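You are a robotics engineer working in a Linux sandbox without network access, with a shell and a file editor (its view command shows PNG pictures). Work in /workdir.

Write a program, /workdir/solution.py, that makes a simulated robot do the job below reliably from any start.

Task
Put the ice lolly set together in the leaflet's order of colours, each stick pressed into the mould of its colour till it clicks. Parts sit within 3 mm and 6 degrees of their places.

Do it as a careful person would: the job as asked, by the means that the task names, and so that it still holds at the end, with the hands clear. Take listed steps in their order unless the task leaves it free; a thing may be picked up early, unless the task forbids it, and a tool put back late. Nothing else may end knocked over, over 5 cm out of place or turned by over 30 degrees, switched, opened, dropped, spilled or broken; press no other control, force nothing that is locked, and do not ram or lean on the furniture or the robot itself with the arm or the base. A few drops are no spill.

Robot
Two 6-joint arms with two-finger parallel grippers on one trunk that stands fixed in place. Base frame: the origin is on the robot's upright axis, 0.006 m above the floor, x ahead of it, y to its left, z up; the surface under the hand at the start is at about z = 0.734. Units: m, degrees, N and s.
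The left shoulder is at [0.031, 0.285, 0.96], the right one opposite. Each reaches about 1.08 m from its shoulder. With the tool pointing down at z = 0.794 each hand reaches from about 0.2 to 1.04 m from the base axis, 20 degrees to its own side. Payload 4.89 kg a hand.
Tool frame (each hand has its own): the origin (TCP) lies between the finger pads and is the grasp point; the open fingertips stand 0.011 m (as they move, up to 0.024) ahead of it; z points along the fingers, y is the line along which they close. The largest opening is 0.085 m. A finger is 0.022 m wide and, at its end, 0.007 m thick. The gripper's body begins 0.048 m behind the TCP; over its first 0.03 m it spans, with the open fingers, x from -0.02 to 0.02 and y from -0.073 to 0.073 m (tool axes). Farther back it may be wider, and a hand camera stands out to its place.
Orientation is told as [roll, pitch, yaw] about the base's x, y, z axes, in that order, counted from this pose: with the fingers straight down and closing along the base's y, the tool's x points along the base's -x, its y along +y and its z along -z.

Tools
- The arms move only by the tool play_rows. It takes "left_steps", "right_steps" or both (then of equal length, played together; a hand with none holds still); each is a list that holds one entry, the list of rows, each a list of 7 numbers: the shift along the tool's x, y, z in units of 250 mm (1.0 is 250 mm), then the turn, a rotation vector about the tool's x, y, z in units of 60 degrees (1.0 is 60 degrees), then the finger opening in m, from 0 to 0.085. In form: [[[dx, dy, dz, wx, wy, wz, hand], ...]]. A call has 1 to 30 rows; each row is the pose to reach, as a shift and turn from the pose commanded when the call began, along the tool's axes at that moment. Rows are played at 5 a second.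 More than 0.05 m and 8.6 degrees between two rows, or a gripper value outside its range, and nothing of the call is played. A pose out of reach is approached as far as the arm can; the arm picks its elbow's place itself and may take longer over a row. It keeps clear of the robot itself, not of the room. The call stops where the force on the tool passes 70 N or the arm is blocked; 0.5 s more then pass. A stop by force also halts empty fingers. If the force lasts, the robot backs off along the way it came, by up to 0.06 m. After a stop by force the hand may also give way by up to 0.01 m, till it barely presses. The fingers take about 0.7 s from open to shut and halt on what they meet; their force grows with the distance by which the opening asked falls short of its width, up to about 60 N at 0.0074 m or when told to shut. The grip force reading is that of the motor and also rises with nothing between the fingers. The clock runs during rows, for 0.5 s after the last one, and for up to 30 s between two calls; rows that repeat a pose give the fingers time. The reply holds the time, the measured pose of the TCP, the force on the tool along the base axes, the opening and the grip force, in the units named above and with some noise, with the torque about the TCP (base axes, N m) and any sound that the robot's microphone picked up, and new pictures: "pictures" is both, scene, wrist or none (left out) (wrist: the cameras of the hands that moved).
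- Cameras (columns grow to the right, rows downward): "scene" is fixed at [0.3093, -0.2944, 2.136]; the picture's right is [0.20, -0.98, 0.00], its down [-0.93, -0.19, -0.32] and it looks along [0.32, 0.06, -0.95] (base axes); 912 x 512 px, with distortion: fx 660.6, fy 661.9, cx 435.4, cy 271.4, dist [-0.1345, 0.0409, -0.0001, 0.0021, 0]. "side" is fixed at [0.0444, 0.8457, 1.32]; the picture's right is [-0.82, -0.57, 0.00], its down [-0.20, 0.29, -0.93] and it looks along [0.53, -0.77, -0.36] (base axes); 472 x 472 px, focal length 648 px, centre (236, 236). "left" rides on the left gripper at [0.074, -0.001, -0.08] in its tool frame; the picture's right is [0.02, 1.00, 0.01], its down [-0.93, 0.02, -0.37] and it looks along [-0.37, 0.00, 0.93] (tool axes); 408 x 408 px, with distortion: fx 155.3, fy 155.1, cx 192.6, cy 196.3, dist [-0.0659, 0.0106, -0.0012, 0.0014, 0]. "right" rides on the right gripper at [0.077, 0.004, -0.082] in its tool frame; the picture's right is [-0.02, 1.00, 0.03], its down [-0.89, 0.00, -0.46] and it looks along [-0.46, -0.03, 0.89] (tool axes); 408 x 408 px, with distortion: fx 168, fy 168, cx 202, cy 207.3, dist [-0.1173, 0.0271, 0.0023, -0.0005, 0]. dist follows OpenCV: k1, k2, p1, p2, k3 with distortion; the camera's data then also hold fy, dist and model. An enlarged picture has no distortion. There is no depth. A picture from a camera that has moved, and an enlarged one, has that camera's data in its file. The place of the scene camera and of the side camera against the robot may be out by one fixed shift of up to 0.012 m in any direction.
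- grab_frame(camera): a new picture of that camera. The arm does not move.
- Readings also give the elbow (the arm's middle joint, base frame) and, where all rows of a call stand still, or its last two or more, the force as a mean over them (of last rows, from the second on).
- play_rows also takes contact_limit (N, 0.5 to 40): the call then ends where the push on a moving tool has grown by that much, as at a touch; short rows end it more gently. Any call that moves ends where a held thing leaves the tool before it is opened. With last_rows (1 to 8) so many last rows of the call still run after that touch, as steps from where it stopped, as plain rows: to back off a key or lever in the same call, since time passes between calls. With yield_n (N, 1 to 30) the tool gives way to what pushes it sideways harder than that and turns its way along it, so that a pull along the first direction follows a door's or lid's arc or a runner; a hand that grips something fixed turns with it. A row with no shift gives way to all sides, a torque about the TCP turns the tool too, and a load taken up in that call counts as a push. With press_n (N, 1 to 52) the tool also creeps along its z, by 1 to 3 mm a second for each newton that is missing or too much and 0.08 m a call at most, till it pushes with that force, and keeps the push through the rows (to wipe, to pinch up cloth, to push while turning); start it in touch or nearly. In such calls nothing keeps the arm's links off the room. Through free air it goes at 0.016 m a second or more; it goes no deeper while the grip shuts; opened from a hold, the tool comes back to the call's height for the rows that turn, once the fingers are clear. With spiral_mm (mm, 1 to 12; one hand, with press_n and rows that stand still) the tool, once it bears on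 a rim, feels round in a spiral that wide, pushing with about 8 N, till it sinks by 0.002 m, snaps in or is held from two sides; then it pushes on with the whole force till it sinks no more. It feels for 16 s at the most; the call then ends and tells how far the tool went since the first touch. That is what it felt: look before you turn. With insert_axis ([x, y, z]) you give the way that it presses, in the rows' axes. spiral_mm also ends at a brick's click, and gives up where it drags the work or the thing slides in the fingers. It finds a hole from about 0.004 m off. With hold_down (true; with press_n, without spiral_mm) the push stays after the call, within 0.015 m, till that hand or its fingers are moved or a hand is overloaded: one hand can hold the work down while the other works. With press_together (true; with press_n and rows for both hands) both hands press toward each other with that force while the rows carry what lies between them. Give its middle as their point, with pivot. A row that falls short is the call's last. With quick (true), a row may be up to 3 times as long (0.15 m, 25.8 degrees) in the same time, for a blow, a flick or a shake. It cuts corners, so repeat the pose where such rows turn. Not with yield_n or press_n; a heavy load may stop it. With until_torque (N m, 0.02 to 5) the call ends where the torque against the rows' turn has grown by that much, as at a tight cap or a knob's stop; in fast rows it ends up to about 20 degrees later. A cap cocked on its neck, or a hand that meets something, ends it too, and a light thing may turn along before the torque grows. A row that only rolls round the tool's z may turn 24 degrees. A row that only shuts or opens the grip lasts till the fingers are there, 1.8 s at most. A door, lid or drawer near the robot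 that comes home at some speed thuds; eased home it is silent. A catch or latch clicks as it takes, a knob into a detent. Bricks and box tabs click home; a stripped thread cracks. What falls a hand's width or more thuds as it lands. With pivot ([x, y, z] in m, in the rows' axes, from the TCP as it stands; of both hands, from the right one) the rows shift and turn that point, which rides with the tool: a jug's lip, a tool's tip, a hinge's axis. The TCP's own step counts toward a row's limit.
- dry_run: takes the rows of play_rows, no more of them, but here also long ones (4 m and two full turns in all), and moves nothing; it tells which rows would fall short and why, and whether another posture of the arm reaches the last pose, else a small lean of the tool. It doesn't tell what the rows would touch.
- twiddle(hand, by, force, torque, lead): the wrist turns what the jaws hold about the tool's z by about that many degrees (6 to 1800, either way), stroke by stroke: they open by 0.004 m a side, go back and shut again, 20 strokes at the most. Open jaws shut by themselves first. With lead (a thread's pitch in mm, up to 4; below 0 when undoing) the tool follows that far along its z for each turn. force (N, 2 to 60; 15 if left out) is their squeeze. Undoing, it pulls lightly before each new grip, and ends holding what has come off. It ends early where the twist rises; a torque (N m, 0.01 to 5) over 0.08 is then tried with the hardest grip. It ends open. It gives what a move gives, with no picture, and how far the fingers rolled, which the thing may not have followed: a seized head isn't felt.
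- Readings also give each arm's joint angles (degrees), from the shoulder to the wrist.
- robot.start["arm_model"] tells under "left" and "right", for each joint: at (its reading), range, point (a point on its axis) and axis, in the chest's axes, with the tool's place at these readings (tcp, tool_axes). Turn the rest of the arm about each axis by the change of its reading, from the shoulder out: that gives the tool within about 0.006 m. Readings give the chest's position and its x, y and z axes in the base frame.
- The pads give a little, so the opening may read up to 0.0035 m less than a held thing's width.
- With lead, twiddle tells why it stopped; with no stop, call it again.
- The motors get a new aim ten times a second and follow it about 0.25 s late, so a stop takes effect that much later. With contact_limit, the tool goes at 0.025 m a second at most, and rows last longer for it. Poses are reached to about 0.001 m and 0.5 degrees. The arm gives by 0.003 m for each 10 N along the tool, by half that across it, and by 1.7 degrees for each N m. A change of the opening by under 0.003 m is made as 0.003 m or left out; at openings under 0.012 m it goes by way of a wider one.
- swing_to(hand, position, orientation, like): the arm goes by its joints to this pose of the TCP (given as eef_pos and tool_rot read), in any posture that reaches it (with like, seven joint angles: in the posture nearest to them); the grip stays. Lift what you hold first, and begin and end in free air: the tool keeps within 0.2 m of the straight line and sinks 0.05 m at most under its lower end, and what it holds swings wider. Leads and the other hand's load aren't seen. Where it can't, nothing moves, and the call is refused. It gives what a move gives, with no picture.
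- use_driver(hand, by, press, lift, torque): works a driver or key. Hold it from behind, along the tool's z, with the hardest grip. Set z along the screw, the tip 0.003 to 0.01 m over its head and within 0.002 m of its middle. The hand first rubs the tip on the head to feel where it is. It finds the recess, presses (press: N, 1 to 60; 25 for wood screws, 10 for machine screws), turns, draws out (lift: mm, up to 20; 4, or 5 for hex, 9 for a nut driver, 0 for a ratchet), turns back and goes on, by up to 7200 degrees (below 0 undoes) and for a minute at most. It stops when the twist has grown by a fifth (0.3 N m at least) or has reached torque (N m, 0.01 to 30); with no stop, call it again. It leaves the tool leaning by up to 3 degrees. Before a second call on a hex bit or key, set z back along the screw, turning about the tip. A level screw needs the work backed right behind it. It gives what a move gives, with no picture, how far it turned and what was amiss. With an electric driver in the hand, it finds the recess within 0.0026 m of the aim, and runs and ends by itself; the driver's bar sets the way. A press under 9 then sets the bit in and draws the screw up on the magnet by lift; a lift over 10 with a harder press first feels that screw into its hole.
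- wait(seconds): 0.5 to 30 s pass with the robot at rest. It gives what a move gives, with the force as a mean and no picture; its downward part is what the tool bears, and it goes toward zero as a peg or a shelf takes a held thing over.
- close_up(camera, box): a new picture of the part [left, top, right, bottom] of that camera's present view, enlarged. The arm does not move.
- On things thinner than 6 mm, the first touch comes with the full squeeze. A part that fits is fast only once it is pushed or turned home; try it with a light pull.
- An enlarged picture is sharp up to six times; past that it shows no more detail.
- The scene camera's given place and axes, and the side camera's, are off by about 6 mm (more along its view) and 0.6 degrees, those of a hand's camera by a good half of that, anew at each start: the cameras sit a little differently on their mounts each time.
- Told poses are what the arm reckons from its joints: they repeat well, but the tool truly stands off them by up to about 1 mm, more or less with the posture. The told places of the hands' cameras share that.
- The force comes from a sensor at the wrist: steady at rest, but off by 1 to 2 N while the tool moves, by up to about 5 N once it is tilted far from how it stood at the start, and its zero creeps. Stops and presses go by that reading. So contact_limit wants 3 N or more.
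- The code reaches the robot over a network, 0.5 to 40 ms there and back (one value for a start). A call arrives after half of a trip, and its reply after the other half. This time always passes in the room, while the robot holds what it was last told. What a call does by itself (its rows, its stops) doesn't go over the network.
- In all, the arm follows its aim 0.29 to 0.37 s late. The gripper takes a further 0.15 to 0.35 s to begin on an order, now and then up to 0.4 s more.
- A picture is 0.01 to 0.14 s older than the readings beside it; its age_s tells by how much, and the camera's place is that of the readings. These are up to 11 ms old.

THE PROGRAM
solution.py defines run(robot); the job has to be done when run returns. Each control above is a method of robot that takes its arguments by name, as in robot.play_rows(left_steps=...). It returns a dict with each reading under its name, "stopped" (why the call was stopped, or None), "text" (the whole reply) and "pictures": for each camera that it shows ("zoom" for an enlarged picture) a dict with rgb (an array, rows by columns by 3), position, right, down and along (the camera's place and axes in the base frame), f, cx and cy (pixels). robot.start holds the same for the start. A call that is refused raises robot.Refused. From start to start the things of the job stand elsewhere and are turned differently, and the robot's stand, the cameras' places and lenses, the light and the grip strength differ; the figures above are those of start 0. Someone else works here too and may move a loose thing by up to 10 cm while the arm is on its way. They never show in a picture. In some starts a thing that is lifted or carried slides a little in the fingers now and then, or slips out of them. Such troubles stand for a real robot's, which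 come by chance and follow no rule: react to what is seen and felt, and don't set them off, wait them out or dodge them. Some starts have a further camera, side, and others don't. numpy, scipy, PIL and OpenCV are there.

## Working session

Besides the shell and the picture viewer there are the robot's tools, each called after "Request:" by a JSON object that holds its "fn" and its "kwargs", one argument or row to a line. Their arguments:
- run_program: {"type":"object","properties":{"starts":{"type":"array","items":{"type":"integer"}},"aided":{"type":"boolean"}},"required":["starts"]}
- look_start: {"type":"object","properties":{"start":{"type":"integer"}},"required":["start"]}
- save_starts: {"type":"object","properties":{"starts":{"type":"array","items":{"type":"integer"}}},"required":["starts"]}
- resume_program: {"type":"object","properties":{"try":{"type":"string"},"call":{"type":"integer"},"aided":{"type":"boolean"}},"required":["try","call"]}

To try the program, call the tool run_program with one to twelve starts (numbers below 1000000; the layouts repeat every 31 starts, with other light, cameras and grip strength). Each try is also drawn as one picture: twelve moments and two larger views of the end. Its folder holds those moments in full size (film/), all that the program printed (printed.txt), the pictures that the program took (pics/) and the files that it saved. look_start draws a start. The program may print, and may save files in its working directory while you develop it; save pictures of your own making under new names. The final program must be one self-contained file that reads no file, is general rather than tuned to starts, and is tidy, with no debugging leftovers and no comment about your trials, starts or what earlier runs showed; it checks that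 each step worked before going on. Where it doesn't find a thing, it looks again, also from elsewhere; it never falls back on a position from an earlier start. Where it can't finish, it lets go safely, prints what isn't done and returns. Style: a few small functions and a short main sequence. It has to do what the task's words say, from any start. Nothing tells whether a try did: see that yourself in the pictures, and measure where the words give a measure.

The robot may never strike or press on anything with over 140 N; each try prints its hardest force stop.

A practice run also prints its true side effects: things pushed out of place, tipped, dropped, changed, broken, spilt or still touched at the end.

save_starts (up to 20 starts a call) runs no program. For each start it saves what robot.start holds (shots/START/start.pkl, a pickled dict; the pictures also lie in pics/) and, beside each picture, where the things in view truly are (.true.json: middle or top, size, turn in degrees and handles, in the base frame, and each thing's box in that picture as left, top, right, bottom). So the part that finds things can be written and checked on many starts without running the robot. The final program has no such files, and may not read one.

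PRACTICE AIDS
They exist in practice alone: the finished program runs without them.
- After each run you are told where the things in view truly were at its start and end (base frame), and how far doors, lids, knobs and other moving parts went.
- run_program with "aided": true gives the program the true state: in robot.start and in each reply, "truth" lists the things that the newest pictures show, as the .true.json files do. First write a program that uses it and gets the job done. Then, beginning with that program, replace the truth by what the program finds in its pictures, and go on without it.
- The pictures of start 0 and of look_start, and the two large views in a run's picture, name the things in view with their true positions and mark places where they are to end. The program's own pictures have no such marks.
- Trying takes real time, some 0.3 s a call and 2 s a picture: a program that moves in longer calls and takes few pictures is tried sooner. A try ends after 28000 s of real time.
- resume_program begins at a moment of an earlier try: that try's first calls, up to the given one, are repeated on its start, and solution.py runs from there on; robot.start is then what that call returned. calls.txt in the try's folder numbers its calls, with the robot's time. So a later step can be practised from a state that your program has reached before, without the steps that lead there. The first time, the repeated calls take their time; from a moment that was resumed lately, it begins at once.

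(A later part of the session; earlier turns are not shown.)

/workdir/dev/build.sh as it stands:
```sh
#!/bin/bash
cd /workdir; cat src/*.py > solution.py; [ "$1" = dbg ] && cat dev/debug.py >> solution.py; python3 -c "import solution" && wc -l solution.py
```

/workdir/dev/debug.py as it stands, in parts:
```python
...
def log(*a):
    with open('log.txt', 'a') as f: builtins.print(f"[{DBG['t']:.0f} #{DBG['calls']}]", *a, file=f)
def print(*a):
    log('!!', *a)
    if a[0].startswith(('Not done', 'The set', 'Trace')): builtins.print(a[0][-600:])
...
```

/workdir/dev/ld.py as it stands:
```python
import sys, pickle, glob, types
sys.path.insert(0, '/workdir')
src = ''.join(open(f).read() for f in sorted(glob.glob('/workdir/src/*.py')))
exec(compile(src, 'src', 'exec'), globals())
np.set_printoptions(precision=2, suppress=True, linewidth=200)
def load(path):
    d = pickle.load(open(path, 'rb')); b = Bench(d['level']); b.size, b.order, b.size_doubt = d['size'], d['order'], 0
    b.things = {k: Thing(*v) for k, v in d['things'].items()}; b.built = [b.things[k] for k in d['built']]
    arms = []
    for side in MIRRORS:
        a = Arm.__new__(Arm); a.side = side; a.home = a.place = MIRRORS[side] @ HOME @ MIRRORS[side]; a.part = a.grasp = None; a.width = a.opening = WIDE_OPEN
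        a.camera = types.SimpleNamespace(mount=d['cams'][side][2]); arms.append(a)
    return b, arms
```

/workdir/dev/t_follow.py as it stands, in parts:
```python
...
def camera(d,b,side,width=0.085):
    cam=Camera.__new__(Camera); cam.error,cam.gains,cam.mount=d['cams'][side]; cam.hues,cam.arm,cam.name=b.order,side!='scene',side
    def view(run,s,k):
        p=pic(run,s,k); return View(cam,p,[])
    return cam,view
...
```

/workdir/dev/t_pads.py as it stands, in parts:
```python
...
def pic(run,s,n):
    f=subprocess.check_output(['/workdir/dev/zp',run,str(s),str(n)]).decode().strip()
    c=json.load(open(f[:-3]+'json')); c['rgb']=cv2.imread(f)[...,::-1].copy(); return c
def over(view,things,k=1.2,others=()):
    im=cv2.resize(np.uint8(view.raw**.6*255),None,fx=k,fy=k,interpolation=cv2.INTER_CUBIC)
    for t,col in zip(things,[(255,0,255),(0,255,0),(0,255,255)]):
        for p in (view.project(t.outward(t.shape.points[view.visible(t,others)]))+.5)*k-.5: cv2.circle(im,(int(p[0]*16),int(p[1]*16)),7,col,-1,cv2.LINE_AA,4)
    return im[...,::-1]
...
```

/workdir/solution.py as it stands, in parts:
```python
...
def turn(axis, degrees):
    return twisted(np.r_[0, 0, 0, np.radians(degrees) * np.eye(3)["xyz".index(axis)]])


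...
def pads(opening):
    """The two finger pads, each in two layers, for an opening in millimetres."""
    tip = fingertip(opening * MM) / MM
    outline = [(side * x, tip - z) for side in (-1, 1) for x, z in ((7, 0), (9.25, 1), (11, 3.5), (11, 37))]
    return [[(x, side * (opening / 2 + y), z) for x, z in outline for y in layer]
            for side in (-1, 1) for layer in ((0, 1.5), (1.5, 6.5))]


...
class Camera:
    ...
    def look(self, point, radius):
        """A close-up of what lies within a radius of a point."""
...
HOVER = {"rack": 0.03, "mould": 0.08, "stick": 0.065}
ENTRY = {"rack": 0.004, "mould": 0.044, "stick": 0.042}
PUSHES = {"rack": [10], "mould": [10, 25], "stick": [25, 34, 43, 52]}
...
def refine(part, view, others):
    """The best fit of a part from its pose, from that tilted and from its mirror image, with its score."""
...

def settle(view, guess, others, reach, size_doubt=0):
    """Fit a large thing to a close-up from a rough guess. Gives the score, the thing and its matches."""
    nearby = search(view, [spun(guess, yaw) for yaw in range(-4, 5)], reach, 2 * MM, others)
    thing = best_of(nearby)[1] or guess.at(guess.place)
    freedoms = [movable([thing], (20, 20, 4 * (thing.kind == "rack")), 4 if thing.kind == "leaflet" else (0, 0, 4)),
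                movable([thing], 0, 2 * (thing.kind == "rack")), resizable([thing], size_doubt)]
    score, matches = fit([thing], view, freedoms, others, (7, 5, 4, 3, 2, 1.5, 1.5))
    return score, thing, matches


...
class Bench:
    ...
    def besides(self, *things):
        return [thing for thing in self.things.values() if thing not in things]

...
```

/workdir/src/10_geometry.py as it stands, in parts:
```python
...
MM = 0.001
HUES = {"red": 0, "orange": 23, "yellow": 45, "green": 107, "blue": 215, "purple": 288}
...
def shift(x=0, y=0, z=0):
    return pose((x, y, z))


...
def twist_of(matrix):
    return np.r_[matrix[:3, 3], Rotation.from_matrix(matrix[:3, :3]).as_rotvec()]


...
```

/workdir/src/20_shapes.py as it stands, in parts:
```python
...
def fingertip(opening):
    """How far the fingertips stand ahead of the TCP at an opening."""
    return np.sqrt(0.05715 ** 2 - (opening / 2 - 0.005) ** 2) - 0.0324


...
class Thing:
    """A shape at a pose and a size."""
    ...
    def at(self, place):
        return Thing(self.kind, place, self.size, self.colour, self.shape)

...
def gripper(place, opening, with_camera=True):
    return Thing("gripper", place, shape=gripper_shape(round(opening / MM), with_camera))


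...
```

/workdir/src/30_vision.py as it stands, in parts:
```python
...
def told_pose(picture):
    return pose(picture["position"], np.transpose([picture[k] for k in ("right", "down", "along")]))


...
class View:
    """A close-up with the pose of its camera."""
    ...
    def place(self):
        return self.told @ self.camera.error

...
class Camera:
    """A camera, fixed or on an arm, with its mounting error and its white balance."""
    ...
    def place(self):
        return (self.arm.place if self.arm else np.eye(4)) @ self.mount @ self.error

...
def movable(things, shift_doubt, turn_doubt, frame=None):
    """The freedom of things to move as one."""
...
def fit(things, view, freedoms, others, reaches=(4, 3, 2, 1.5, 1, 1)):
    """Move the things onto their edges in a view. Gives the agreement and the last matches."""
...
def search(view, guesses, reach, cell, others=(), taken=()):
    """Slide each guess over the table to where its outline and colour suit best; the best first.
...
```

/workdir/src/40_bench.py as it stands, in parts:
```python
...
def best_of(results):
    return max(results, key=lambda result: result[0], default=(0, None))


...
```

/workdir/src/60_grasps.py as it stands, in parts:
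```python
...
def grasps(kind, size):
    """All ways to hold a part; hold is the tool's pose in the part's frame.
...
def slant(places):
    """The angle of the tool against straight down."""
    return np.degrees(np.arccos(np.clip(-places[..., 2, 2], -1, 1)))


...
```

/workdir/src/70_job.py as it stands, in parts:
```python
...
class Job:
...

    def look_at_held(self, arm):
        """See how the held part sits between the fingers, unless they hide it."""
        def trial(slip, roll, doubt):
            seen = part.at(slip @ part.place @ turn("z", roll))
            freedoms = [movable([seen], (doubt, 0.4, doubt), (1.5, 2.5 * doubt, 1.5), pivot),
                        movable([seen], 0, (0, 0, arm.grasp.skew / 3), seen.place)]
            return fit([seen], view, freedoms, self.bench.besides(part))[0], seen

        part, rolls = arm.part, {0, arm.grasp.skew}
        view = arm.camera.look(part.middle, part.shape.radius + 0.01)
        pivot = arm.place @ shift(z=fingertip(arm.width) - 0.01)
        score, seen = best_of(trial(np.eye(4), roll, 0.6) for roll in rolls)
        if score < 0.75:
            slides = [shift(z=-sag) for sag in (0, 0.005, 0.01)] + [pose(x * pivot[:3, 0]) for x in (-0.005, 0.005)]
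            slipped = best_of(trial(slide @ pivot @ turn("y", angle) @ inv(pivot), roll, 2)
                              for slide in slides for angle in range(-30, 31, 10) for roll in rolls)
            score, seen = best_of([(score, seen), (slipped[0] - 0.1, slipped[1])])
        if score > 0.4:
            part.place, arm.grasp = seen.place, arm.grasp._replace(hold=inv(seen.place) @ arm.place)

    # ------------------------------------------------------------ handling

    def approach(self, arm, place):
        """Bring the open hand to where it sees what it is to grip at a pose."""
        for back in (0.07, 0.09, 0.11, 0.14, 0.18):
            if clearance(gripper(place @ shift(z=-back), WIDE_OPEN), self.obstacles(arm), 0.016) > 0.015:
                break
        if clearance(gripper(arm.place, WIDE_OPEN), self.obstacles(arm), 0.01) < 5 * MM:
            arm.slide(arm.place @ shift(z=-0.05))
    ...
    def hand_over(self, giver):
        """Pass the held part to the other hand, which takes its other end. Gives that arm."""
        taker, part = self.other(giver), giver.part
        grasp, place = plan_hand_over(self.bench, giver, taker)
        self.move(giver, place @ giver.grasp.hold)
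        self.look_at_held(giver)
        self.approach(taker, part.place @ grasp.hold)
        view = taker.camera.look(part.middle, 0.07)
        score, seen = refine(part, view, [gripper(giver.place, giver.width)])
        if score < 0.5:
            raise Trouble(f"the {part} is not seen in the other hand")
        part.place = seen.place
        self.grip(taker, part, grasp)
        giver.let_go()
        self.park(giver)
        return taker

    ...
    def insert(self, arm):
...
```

```bash
cd /workdir && sed -n 140,160p runs/026_start49/log.txt | cut -c1-200; dev/sh 026 49 4 0.9 58 59 60 61
```

```text
[424 #255] plan orange stick right top w11 skew 0 lean 0 cost 0.0 slant 0 room [0. 6.] 0.3s
[428 #257] follow right orange stick True 0.87 moved [-0.8  1.1  2.4] err [0.6 0.2 0.3] tilt 0/0 d57
[428 #257] plan orange stick right top w11 skew 0 lean 0 cost 0.0 slant 0 room [0. 6.] 0.3s
[435 #261]  gripped 10.9/10.7
[440 #264]  held 0.54 slid [-9.9 -0.   0.9  0.4 19.3  0. ] err [-1.5 -3.  -3.2] tilt 19/0 d58
[440 #265]  stand True 0.66 moved [-0.4 -0.2  0.1] d59
[440 #265]  align [ 0.2  2.5 -2.6]
[445 #267]   . right {'contact_limit': 5} [711.1  80.3 902.8] F [-0.5  0.8  2. ] g 0.0104 r8 force on the tool chang 
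[445 #267]  feel True [-0.4 -0.6 40.8]
[448 #268]   . right {'press_n': 25} [712.2  81.3 900.2] F [-3.1  1.6 23.3] g 0.0104  
[450 #269]   . right {'press_n': 34} [712.2  81.3 899.1] F [-1.3  3.  34.7] g 0.0104  
[452 #270]   . right {'press_n': 43} [712.5  81.5 898. ] F [-2.7  1.4 42.9] g 0.0104  
[454 #271]   . right {'press_n': 52} [712.7  81.3 897.5] F [-3.5 -0.1 51.3] g 0.0104  
[456 #272]   . right {'press_n': 6} [712.6  81.2 901.4] F [-0.1 -0.2  8. ] g 0.0104  
[456 #272]  press False [-1.1 -2.1 39.5]
[459 #274]   . right {} [702.3  67.3 945. ] F [-0.6  0.8  0.3] g 0.0228  thud
[459 #274] !! orange stick: the orange stick is not home
[465 #279]  stand True 0.78 moved [ 0.4 -0.5  0.1] d60
[465 #281] follow scene orange stick False 0.55 moved [0. 0. 0.] err [ 29.2 -20.1  -1.1] tilt 0/3 d61
[465 #287] found [('orange stick', 0.61, 0.3), ('orange stick', 0.82, 0.1)]
[465 #287] surveyed, missing [] level 0.7349 size 0.9294
```

View /workdir/v/a.jpg

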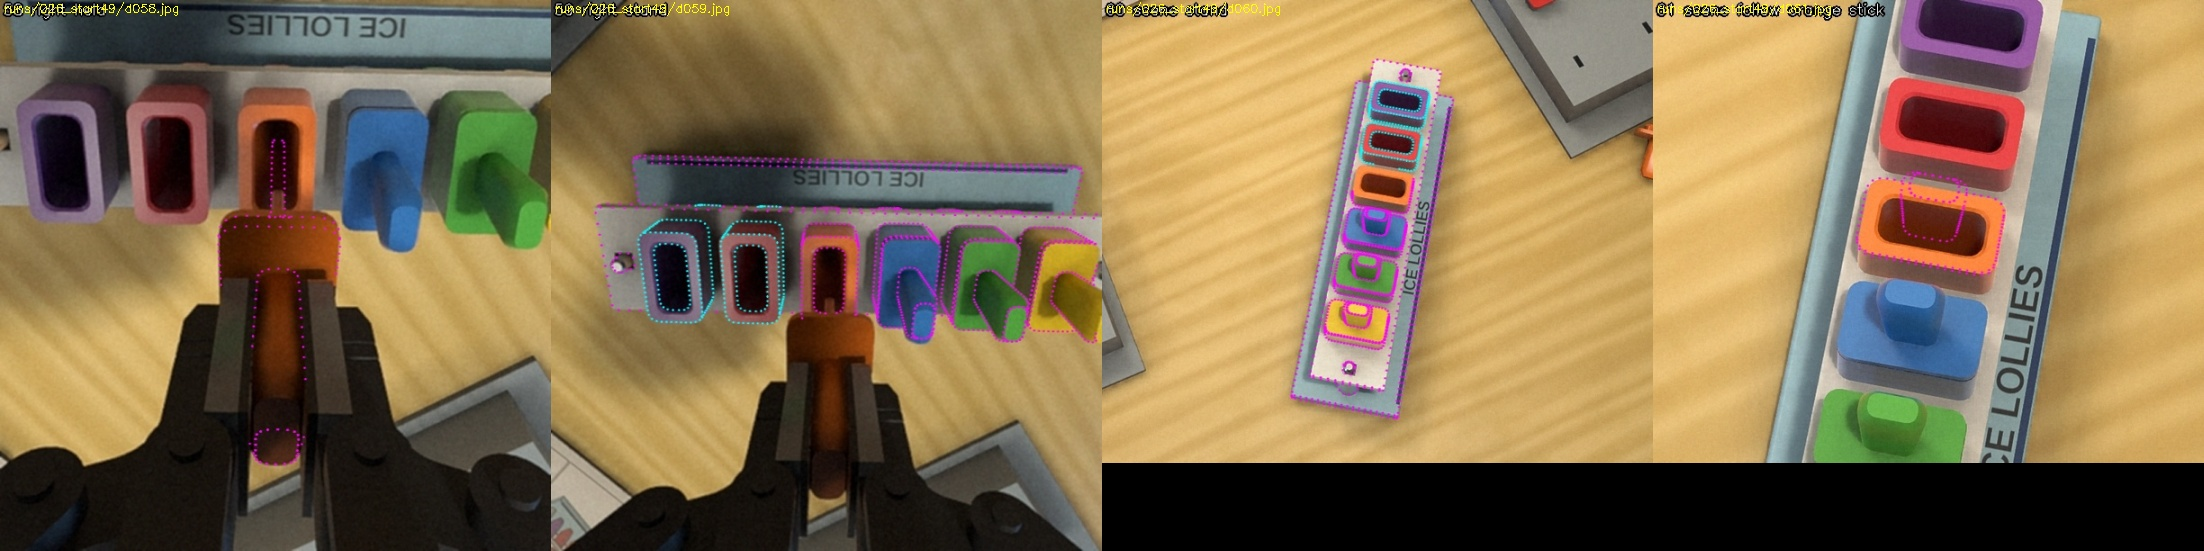

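```bash
cd /workdir && python - <<'E'
import glob,re,numpy as np
zs=[];held=[]
for f in sorted(glob.glob('runs/02[3-6]*/log.txt')):
    kind=None
    for l in open(f):
        if '] plan ' in l: kind='stick' if 'stick' in l else 'mould' if 'mould' in l else 'rack'
        m=re.search(r' feel (\w+) \[(.*)\]',l)
        if m and kind=='stick':
            z=float(m[2].split()[2]); zs.append(z)
            if z>30: print(f,l.strip())
        m=re.search(r' held (\S+) slid \[(.*?)\]',l)
        if m:
            v=np.array(m[2].split(),float); held.append((kind,float(m[1])))
            if abs(v[:3]).max()>3 or abs(v[4])>6 or float(m[1])<.55: print('   ',f[5:17],kind,l.strip()[:130])
print(np.histogram(zs,range(-4,56,4)))
for k in('stick','mould','rack'): print(k,np.percentile([s for kk,s in held if kk==k],[1,5,25,50,75]))
E
```

```text
    023_start19/ rack [111 #90]  held 0.78 slid [ 0.3 -0.1  5.3  0.4 -0.1  0.2] err [ 0.3 -0.1 -0.5] tilt 0/0 d8
    023_start19/ mould [173 #119]  held 0.62 slid [ 3.4 -0.1  3.6 -0.1 -6.8  0. ] err [ 1.4  0.7 -1.2] tilt 7/3 d15
    023_start19/ stick [418 #261]  held 0.55 slid [-1.8 -0.   0.8  0.1  9.7 -0.3] err [-1.  -2.   0.2] tilt 50/48 d52
    023_start19/ stick [485 #291]  held 0.9 slid [ -0.4  -5.5   0.5 -13.4   1.6   1.3] err [-0.9 -0.5  0.4] tilt 31/30 d57
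    023_start30/ stick [386 #228]  held 0.54 slid [-0.1 -0.   0.2  0.2  1.   0.3] err [1.1 1.1 0.7] tilt 51/52 d53
    023_start30/ stick [503 #286]  held 0.6 slid [-4.7  0.1 -0.7  0.   1.9  0.1] err [-2.5  3.  -3.6] tilt 2/0 d63
    023_start35/ mould [137 #113]  held 0.75 slid [-0.9 -0.   4.1 -0.1  0.2 -0.2] err [ 0.1  0.5 -0.4] tilt 0/0 d18
    023_start35/ mould [165 #129]  held 0.75 slid [-0.8  0.   5.9  0.1 -0.6  0. ] err [ 0.   0.4 -0.6] tilt 1/0 d23
    023_start35/ mould [279 #190]  held 0.71 slid [ 0.   0.1  9.4  0.2 -0.1  0. ] err [ 0.3  1.  -0.4] tilt 1/1 d40
    023_start35/ stick [471 #298]  held 0.6 slid [-5.5  0.1  0.9  0.1 18.9  0.3] err [-0.3 -1.1 -1.7] tilt 59/58 d62
    023_start35/ stick [621 #376]  held 0.5 slid [ 0.  0.  0.  0. -0.  0.] err [ -2.8 -12.1  14. ] tilt 52/80 d76
    023_start45/ mould [269 #180]  held 0.77 slid [-0.7  0.1  5.7 -0.1 -0.2 -0. ] err [ 0.2 -0.5  0.8] tilt 0/0 d38
    023_start9/l mould [143 #95]  held 0.78 slid [-0.3 -0.1  4.8  0.4  2.7  0.3] err [ 0.2 -1.1  0.7] tilt 3/3 d18
    023_start9/l mould [218 #136]  held 0.69 slid [-0.7 -0.1  3.8  0.6  0.5  0.2] err [ 0.3 -1.   0.2] tilt 1/1 d30
    023_start9/l stick [318 #187]  held 0.57 slid [ -0.2   0.    0.3  -0.  -20.6  -0.1] err [ 5.1 -1.9 11.6] tilt 33/56 d45
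    023_start9/l stick [389 #231]  held 0.65 slid [-7.1 -0.4 -1.  -0.4  9.  -0.1] err [ 1.8 -0.3 -2. ] tilt 9/1 d51
    025_start30/ mould [104 #79]  held 0.75 slid [ 1.3 -0.1  5.4 -0.1  0.3  0. ] err [0.6 0.1 0. ] tilt 0/1 d13
    025_start30/ mould [218 #134]  held 0.8 slid [-1.4 -0.   5.3  0.1 -0.5 -0. ] err [-0.7  0.   3.5] tilt 0/1 d30
    025_start30/ stick [383 #217]  held 0.51 slid [-3.  -0.1 -0.9 -0.2  8.1 -0.4] err [ 1.1  1.1 -0.3] tilt 70/61 d51
    025_start32/ mould [109 #91]  held 0.73 slid [ 0.6  0.1  4.7 -0.1 -0.7 -0. ] err [ 0.7  1.1 -0.2] tilt 1/1 d13
runs/025_start32/log.txt [298 #198]  feel True [-0.2 -0.6 31.2]
runs/025_start32/log.txt [404 #255]  feel True [-0.3 -0.5 30.9]
runs/025_start32/log.txt [443 #275]  feel True [ 0.2  0.  31.3]
runs/025_start32/log.txt [535 #324]  feel True [ 0.2  0.  30.9]
    025_start36/ mould [112 #84]  held 0.72 slid [ 0.2 -0.2  5.  -0.1  0.5 -0.1] err [-0.1  1.1  0.2] tilt 1/1 d13
    025_start36/ mould [380 #260]  held 0.75 slid [ 0.4  0.1 10.  -0.   4.2  0.1] err [0.5 0.6 0.8] tilt 4/5 d45
    025_start36/ stick [587 #377]  held 0.48 slid [-0.  0.  0.  0. -0.  0.] err [ -3.7 -13.5  11.4] tilt 52/76 d70
    025_start36/ stick [726 #449]  held 0.68 slid [-6.2 -0.1  1.4 -0.1 10.6  0.1] err [-1.7 -0.6 -2.8] tilt 10/1 d81
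runs/025_start37/log.txt [363 #221]  feel True [-0.1  0.4 30.4]
runs/025_start37/log.txt [416 #249]  feel True [ 0.3 -0.6 32.2]
runs/025_start37/log.txt [508 #296]  feel True [-0.3 -0.4 31. ]
    025_start38/ stick [493 #276]  held 0.56 slid [ 0.8  0.   4.6  0.1 12.  -0.2] err [ 0.7 -5.6 -1.8] tilt 42/45 d62
    025_start39/ stick [377 #217]  held 0.53 slid [ 0.  -0.   0.1  0.   0.4 -0.2] err [-0.   0.7  0.1] tilt 40/40 d52
    025_start40/ stick [439 #259]  held 0.52 slid [-0.1 -0.   0.   0.2  0.3  0.2] err [-0.8 -0.3 -0.2] tilt 52/51 d53
runs/025_start41/log.txt [498 #296]  feel True [-0.1 -0.5 32.1]
runs/025_start41/log.txt [526 #313]  feel True [ 0.4 -0.5 30.9]
runs/025_start44/log.txt [311 #206]  feel True [ 0.1  0.  31.9]
runs/025_start44/log.txt [368 #237]  feel True [ 0.4  0.2 32.2]
runs/025_start44/log.txt [424 #267]  feel True [-0.2 -0.5 32.5]
runs/025_start44/log.txt [722 #403]  feel True [ 0.5  0.  33.3]
    025_start64/ mould [161 #139]  held 0.76 slid [-0.2  0.   4.5 -0.1  0.6  0.1] err [-1.1  0.8  0.8] tilt 1/1 d19
    025_start64/ mould [270 #201]  held 0.77 slid [ 1.6  0.1  6.6 -0.1 -0.2  0. ] err [ 0.6 -0.3 -0.2] tilt 0/0 d39
    025_start64/ stick [331 #233]  held 0.51 slid [ 0.1  0.1  0.  -0.1 -0.3  0.1] err [-0.6  1.2  0.9] tilt 52/51 d49
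    025_start64/ stick [508 #335]  held 0.63 slid [-6.3 -0.3 -0.5 -0.4 10.6  0.1] err [-2.1  0.4 -1.8] tilt 11/0 d68
    025_start64/ stick [548 #353]  held 0.51 slid [-0.1  0.  -0.1  0.1 -0.2 -0.1] err [-1.1 -0.2  0.4] tilt 70/70 d71
runs/026_start44/log.txt [319 #212]  feel True [ 0.3 -0.1 31.7]
runs/026_start44/log.txt [376 #243]  feel True [-0.4  0.5 32.4]
runs/026_start44/log.txt [428 #272]  feel True [-0.1 -0.1 32.6]
runs/026_start44/log.txt [497 #306]  feel True [-0.3 -0.4 33.1]
runs/026_start44/log.txt [538 #327]  feel True [ 0.3  0.2 31.9]
runs/026_start44/log.txt [566 #345]  feel True [-0.1 -0.4 32.2]
    026_start49/ stick [405 #247]  held 0.66 slid [-6.6  0.  -0.7  0.2 10.4  0.1] err [ 0.3  1.8 -3.2] tilt 11/1 d55
    026_start49/ stick [440 #264]  held 0.54 slid [-9.9 -0.   0.9  0.4 19.3  0. ] err [-1.5 -3.  -3.2] tilt 19/0 d58
runs/026_start49/log.txt [445 #267]  feel True [-0.4 -0.6 40.8]
    026_start52/ mould [94 #78]  held 0.75 slid [ 0.4 -0.1  5.2 -0.1 -0.8  0.2] err [ 0.8 -0.3 -0.3] tilt 1/0 d13
runs/026_start52/log.txt [317 #196]  feel True [ 0.2  0.3 32.4]
runs/026_start52/log.txt [349 #214]  feel True [-0.2 -0.4 31.6]
runs/026_start52/log.txt [406 #243]  feel True [-0.8 -0.7 31.8]
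runs/026_start52/log.txt [475 #274]  feel True [-0.1  0.4 30.7]
    026_start52/ stick [509 #290]  held 0.55 slid [-6.4 -0.1 -0.1 -0.5  7.2 -0.2] err [ 1.5 -0.4 -6.5] tilt 7/1 d63
runs/026_start52/log.txt [553 #312]  feel True [-0.2 -0.4 30.5]
    026_start56/ rack [106 #87]  held 0.81 slid [-0.2 -0.1  7.2  0.   0.2 -0. ] err [-0.2 -0.2 -0.5] tilt 1/1 d8
    026_start56/ mould [195 #136]  held 0.79 slid [-0.5  0.   3.5 -0.1 -0.4 -0. ] err [-0.2 -0.3 -0. ] tilt 0/0 d23
    026_start56/ stick [398 #249]  held 0.64 slid [ 1.3 -0.   3.5 -0.   9.5 -0.3] err [-0.3  1.5 -6.4] tilt 70/60 d50
(array([22, 39,  5,  0,  0,  4, 80, 13, 29, 10,  0,  1,  0,  0]), array([-4,  0,  4,  8, 12, 16, 20, 24, 28, 32, 36, 40, 44, 48, 52]))
stick [0.51   0.5685 0.72   0.77   0.8   ]
mould [0.662 0.7   0.74  0.76  0.78 ]
rack [0.6898 0.73   0.7625 0.79   0.8075]
```

```bash
cd /workdir && cat dev/zp; cat > dev/t_held2.py <<'E'
from t_pads import *
cases=[('023',30,286),('023',9,231),('025',36,449),('025',64,335),('026',49,247),('026',49,264),('026',52,290)]
ims=[]
for run,s,n in cases:
    f=sorted(glob.glob(f'runs/{run}_start{s}/bench*'))[0]; d=pickle.load(open(f,'rb')); b,_=load(f)
    pl=[l for l in open(f'runs/{run}_start{s}/log.txt') if ('] plan' in l or 'hand over' in l) and int(re.search(r'#(\d+)',l)[1])<n][-1]
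    side='left' if ' left' in pl else 'right'; err,gains,mount=d['cams'][side]
    cam=Camera.__new__(Camera); cam.error,cam.gains,cam.hues,cam.arm=err,gains,dict(HUES),None
    p=pic(run,s,n); place=told_pose(p)@inv(mount); g=[g for g in grasps('stick',b.size) if g.top and g.cost==0 and slant(g.hold)<1][0]
    view=View(cam,p,[gripper(place,g.width,False)]); part=Thing('stick',place@inv(g.hold),b.size,'red')
    pivot=place@shift(z=fingertip(g.width)-.01); res=[]
    for sag in np.arange(0,15,2.):
        seen=part.at(shift(z=-sag*MM)@part.place)
        sc=fit([seen],view,[movable([seen],(.6,.4,1),1.5,pivot)],[],(2,1.5,1,1))[0]; res.append((sc,seen))
    print(run,s,pl.strip()[:70],np.array([r[0] for r in res]),twist_of(inv(part.place)@best_of(res)[1].place)*([1000]*3+[57.3]*3))
    ims.append(over(view,[best_of(res)[1]],1.4))
ims.append(ims[0]*0)
cv2.imwrite('v/a.jpg',np.vstack([np.hstack(ims[:4]),np.hstack(ims[4:])]))
E
python dev/t_held2.py
```

```text
#!/usr/bin/env python3
# zp RUN START CALL : path of the close-up of that call
import sys,glob
d,n=f'/workdir/runs/{sys.argv[1]}_start{sys.argv[2]}',int(sys.argv[3])
k=sum(1 for l in open(d+'/calls.txt') if 'close_up' in l and int(l.split()[0])<=n)
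print(sorted(glob.glob(d+'/pics/*_zoom.png'),key=lambda p:int(p.split('/')[-1].split('_')[0]))[k-1])
023 30 [487 #278] plan red stick right top w11 skew 0 lean 0 cost 0.0 slant 0 [0.42 0.34 0.31 0.28 0.24 0.2  0.2  0.19] [ 0.01  0.11  0.24 -0.   -0.    0.15]
023 9 [358 #217] hand over top w11 skew 0 lean 0 cost 0.0 slants 60 50 1.0s [0.12 0.13 0.14 0.13 0.1  0.08 0.09 0.12] [ 0.08  0.03 -4.14  0.1   0.16 -0.16]
025 36 [693 #435] hand over top w12 skew 0 lean 0 cost 0.0 slants 60 60 0.6s [0.18 0.16 0.18 0.18 0.21 0.24 0.24 0.19] [  1.21   1.46 -11.76   0.07   0.07   0.03]
025 64 [496 #328] plan red stick right top w11 skew 0 lean 0 cost 0.0 slant 0 [0.46 0.39 0.33 0.31 0.29 0.31 0.26 0.25] [-0.06  0.02  0.19 -0.04  0.09  0.29]
026 49 [366 #231] hand over top w11 skew 0 lean 0 cost 0.0 slants 60 60 2.8s [0.4  0.34 0.32 0.3  0.3  0.26 0.25 0.23] [-0.27 -0.01  0.18 -0.07  0.3   0.03]
026 49 [428 #257] plan orange stick right top w11 skew 0 lean 0 cost 0.0 slan [0.38 0.3  0.22 0.19 0.2  0.22 0.2  0.2 ] [-0.22  0.07  0.24 -0.04  0.26  0.1 ]
026 52 [496 #283] plan red stick right top w12 skew 0 lean 0 cost 0.0 slant 0 [0.31 0.33 0.29 0.23 0.25 0.25 0.21 0.22] [-1.05 -0.15 -2.05 -0.08  0.6  -0.25]
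```

View /workdir/v/a.jpg

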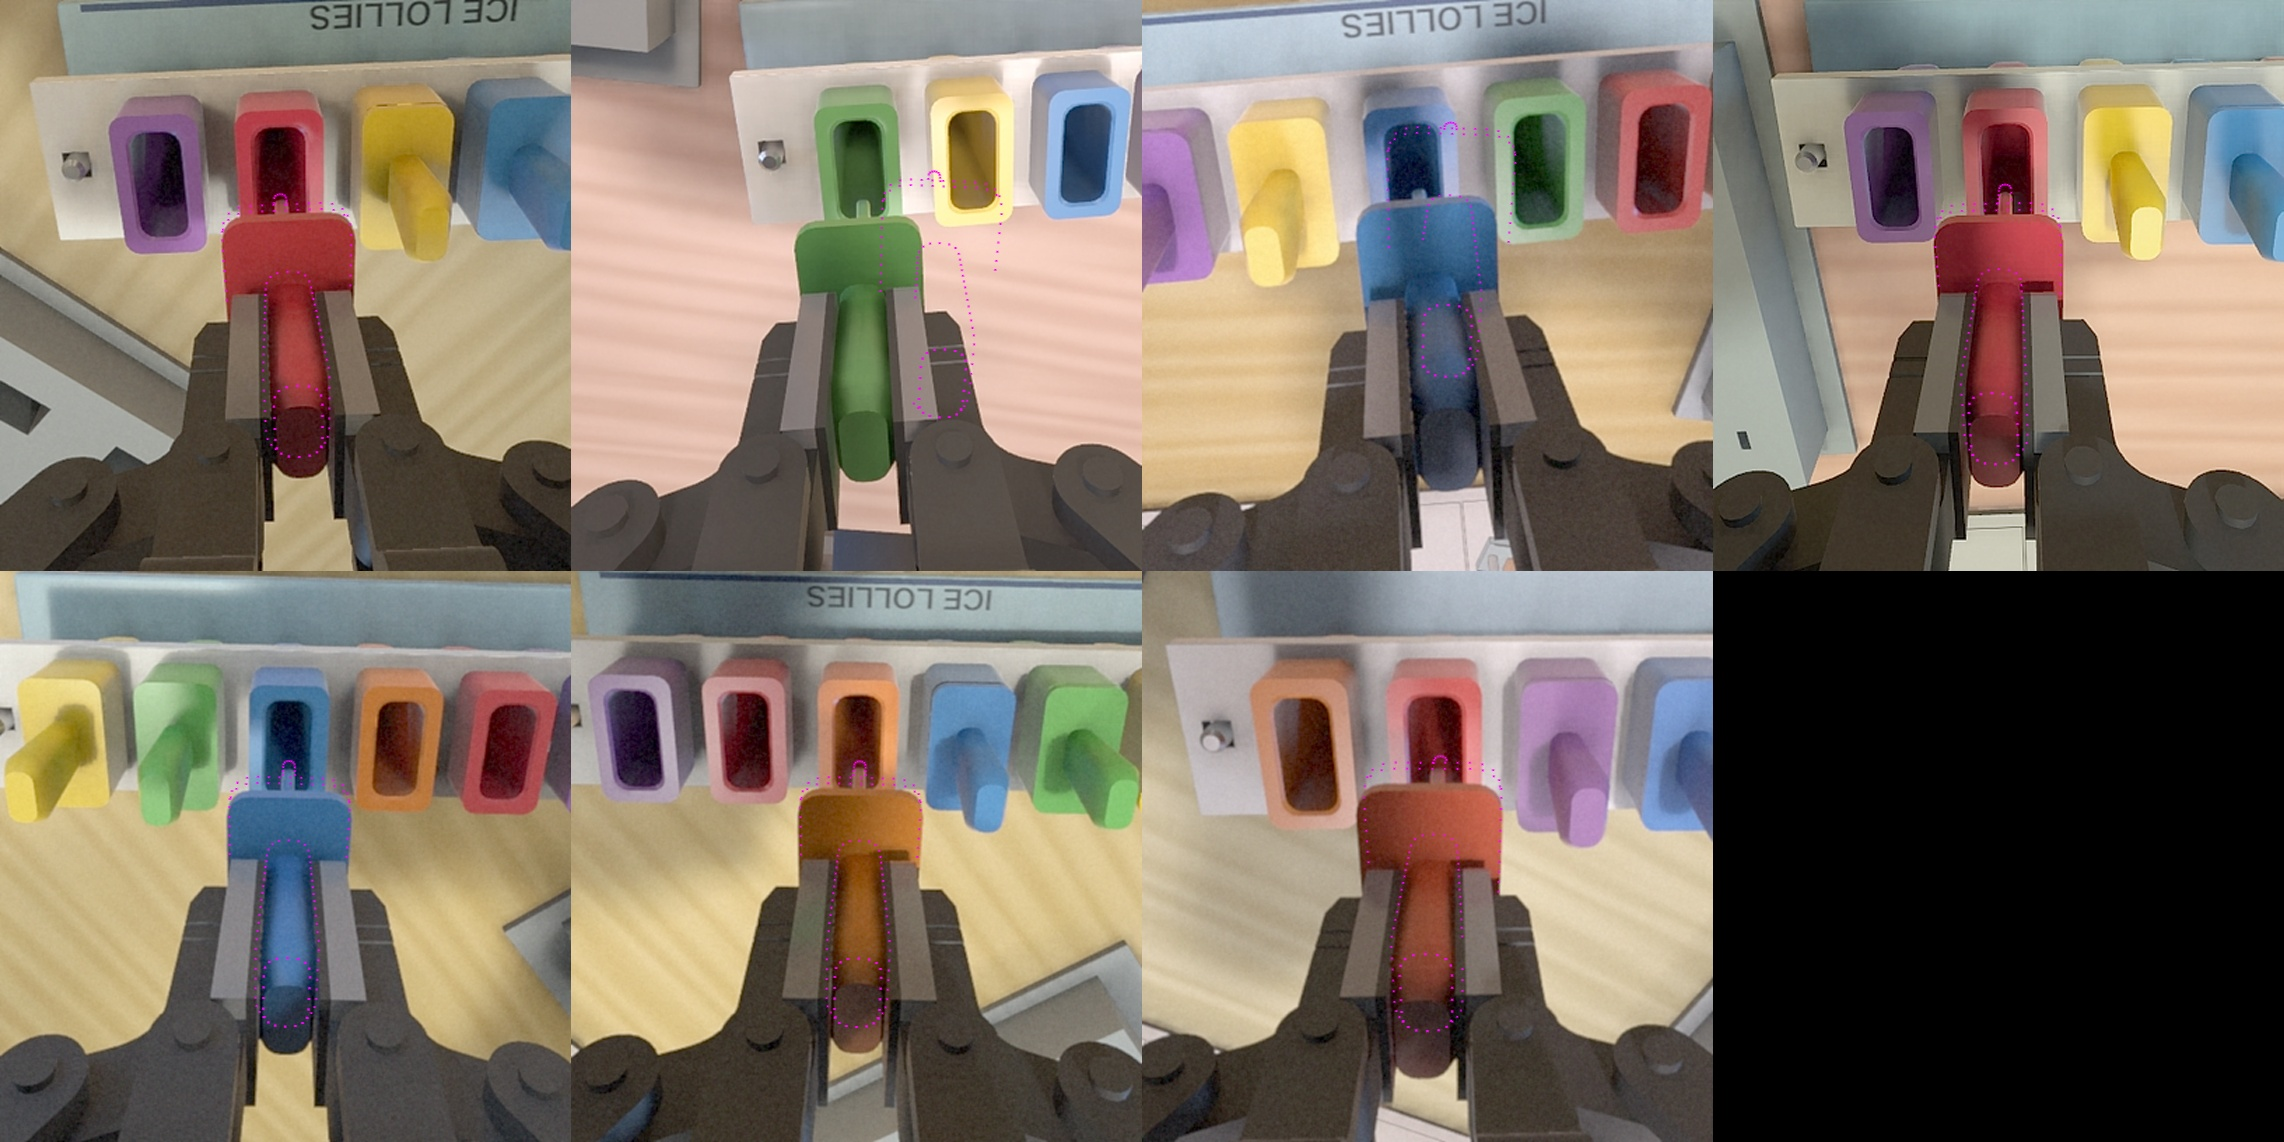

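```bash
cd /workdir && sed -i 's/np.arange(0,15,2.)/np.arange(-10,5,2.)/; s/side=.left. if . left. in pl else .right.;/side="left" if " left" in pl or (run,s) in (("023",9),("025",36)) else "right";/' dev/t_held2.py && python dev/t_held2.py
```

```text
023 30 [487 #278] plan red stick right top w11 skew 0 lean 0 cost 0.0 slant 0 [0.43 0.5  0.73 0.76 0.51 0.42 0.34 0.31] [-0.16 -0.13  4.54 -0.36  0.04 -0.06]
023 9 [358 #217] hand over top w11 skew 0 lean 0 cost 0.0 slants 60 50 1.0s [0.58 0.71 0.71 0.61 0.47 0.38 0.33 0.31] [-0.13  0.42  7.93  0.4   0.15  0.13]
025 36 [693 #435] hand over top w12 skew 0 lean 0 cost 0.0 slants 60 60 0.6s [0.33 0.44 0.49 0.72 0.77 0.57 0.53 0.36] [-0.54 -0.36  2.24 -0.54  0.38 -0.22]
025 64 [496 #328] plan red stick right top w11 skew 0 lean 0 cost 0.0 slant 0 [0.53 0.57 0.74 0.79 0.56 0.46 0.39 0.33] [-0.1   0.23  4.48 -0.07 -0.06 -0.14]
026 49 [366 #231] hand over top w11 skew 0 lean 0 cost 0.0 slants 60 60 2.8s [0.53 0.63 0.75 0.59 0.55 0.4  0.34 0.32] [-0.06 -0.07  5.72 -0.24  0.06  0.21]
026 49 [428 #257] plan orange stick right top w11 skew 0 lean 0 cost 0.0 slan [0.42 0.51 0.71 0.71 0.53 0.38 0.3  0.22] [-0.11 -0.13  4.79 -0.41  0.12  0.15]
026 52 [496 #283] plan red stick right top w12 skew 0 lean 0 cost 0.0 slant 0 [0.6  0.71 0.52 0.47 0.37 0.31 0.33 0.29] [-0.33 -0.54  7.72 -0.6   0.29 -0.2 ]
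```

```bash
cd /workdir && python - <<'E'
import sys,re; sys.path.insert(0,'dev'); from sub import sub
s=open('src/70_job.py').read()
old=s[s.index('    def look_at_held'):s.index('    # ------------------------------------------------------------ handling')]
sub('70_',old,'''    def look_at_held(self, arm):
        """See how the held part sits between the fingers, unless they hide it."""
        part = arm.part
        view = arm.camera.look(part.middle, part.shape.radius + 0.01)
        score, seen = fit_held(view, arm, self.bench.besides(part))
        if score > 0.4:
            part.place, arm.grasp = seen.place, arm.grasp._replace(hold=inv(seen.place) @ arm.place)

''')
sub('70_','''        view = taker.camera.look(part.middle, 0.07)
        score, seen = refine(part, view, [gripper(giver.place, giver.width)])
''','''        view, fingers = taker.camera.look(part.middle, 0.07), [gripper(giver.place, giver.width)]
        score, seen = best_of(refine(guess, view, fingers) for guess in (part, fit_held(view, giver, fingers)[1]))
''')
sub('40_','''def settle(view''','''def fit_held(view, arm, others):
    """The best fit of a held part, with its score. It may have slid or swung between the pads."""
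    def trial(x, z, angle, roll):
        seen = arm.part.at(pivot @ shift(x * MM, 0, z * MM) @ turn("y", angle) @ inv(pivot) @ arm.part.place
                           @ turn("z", roll))
        doubt = 2 if x or z or angle else 0.6
        freedoms = [movable([seen], (doubt, 0.4, doubt), (1.5, 4 if angle else 1.5, 1.5), pivot),
                    movable([seen], 0, (0, 0, arm.grasp.skew / 3), seen.place)]
        return fit([seen], view, freedoms, others)[0] - 0.04 * (bool(x) + bool(z)) - 0.1 * bool(angle), seen

    pivot, rolls = arm.place @ shift(z=fingertip(arm.width) - 0.01), {0, arm.grasp.skew}
    results = [trial(0, 0, 0, roll) for roll in rolls]
    if best_of(results)[0] < 0.75:
        slides = itertools.product(range(-8, 9, 4), range(-8, 13, 4), [0], rolls)
        swings = itertools.product([0], (-5, 0, 5), range(-40, 41, 8), rolls)
        results += itertools.starmap(trial, [*slides, *swings])
    return best_of(results)


def settle(view''')
sub('40_','"stick": 0.042}','"stick": 0.038}')
E
dev/build.sh dbg; python -c "import ast;ast.parse(open('solution.py').read())"; cat dev/rep
```

```text
1782 solution.py
#!/bin/bash
# report on the latest (or given) run
cd /workdir; R=${1:-$(ls runs | tail -1 | cut -c1-3)}; dev/tr $R
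cat runs/${R}_*/log.txt | grep " align" | sed -E 's/.*align \[(.*)\]/\1/' | python3 -c "
import sys,numpy as np
a=np.loadtxt(sys.stdin); print('align',len(a),a.mean(0).round(2),a.std(0).round(2),np.sort(abs(a[:,1]))[-8:],np.sort(abs(a[:,0]))[-5:])"
python3 dev/presses.py $R | grep -E "FAIL| 4:| 34:" | cut -c1-200
```

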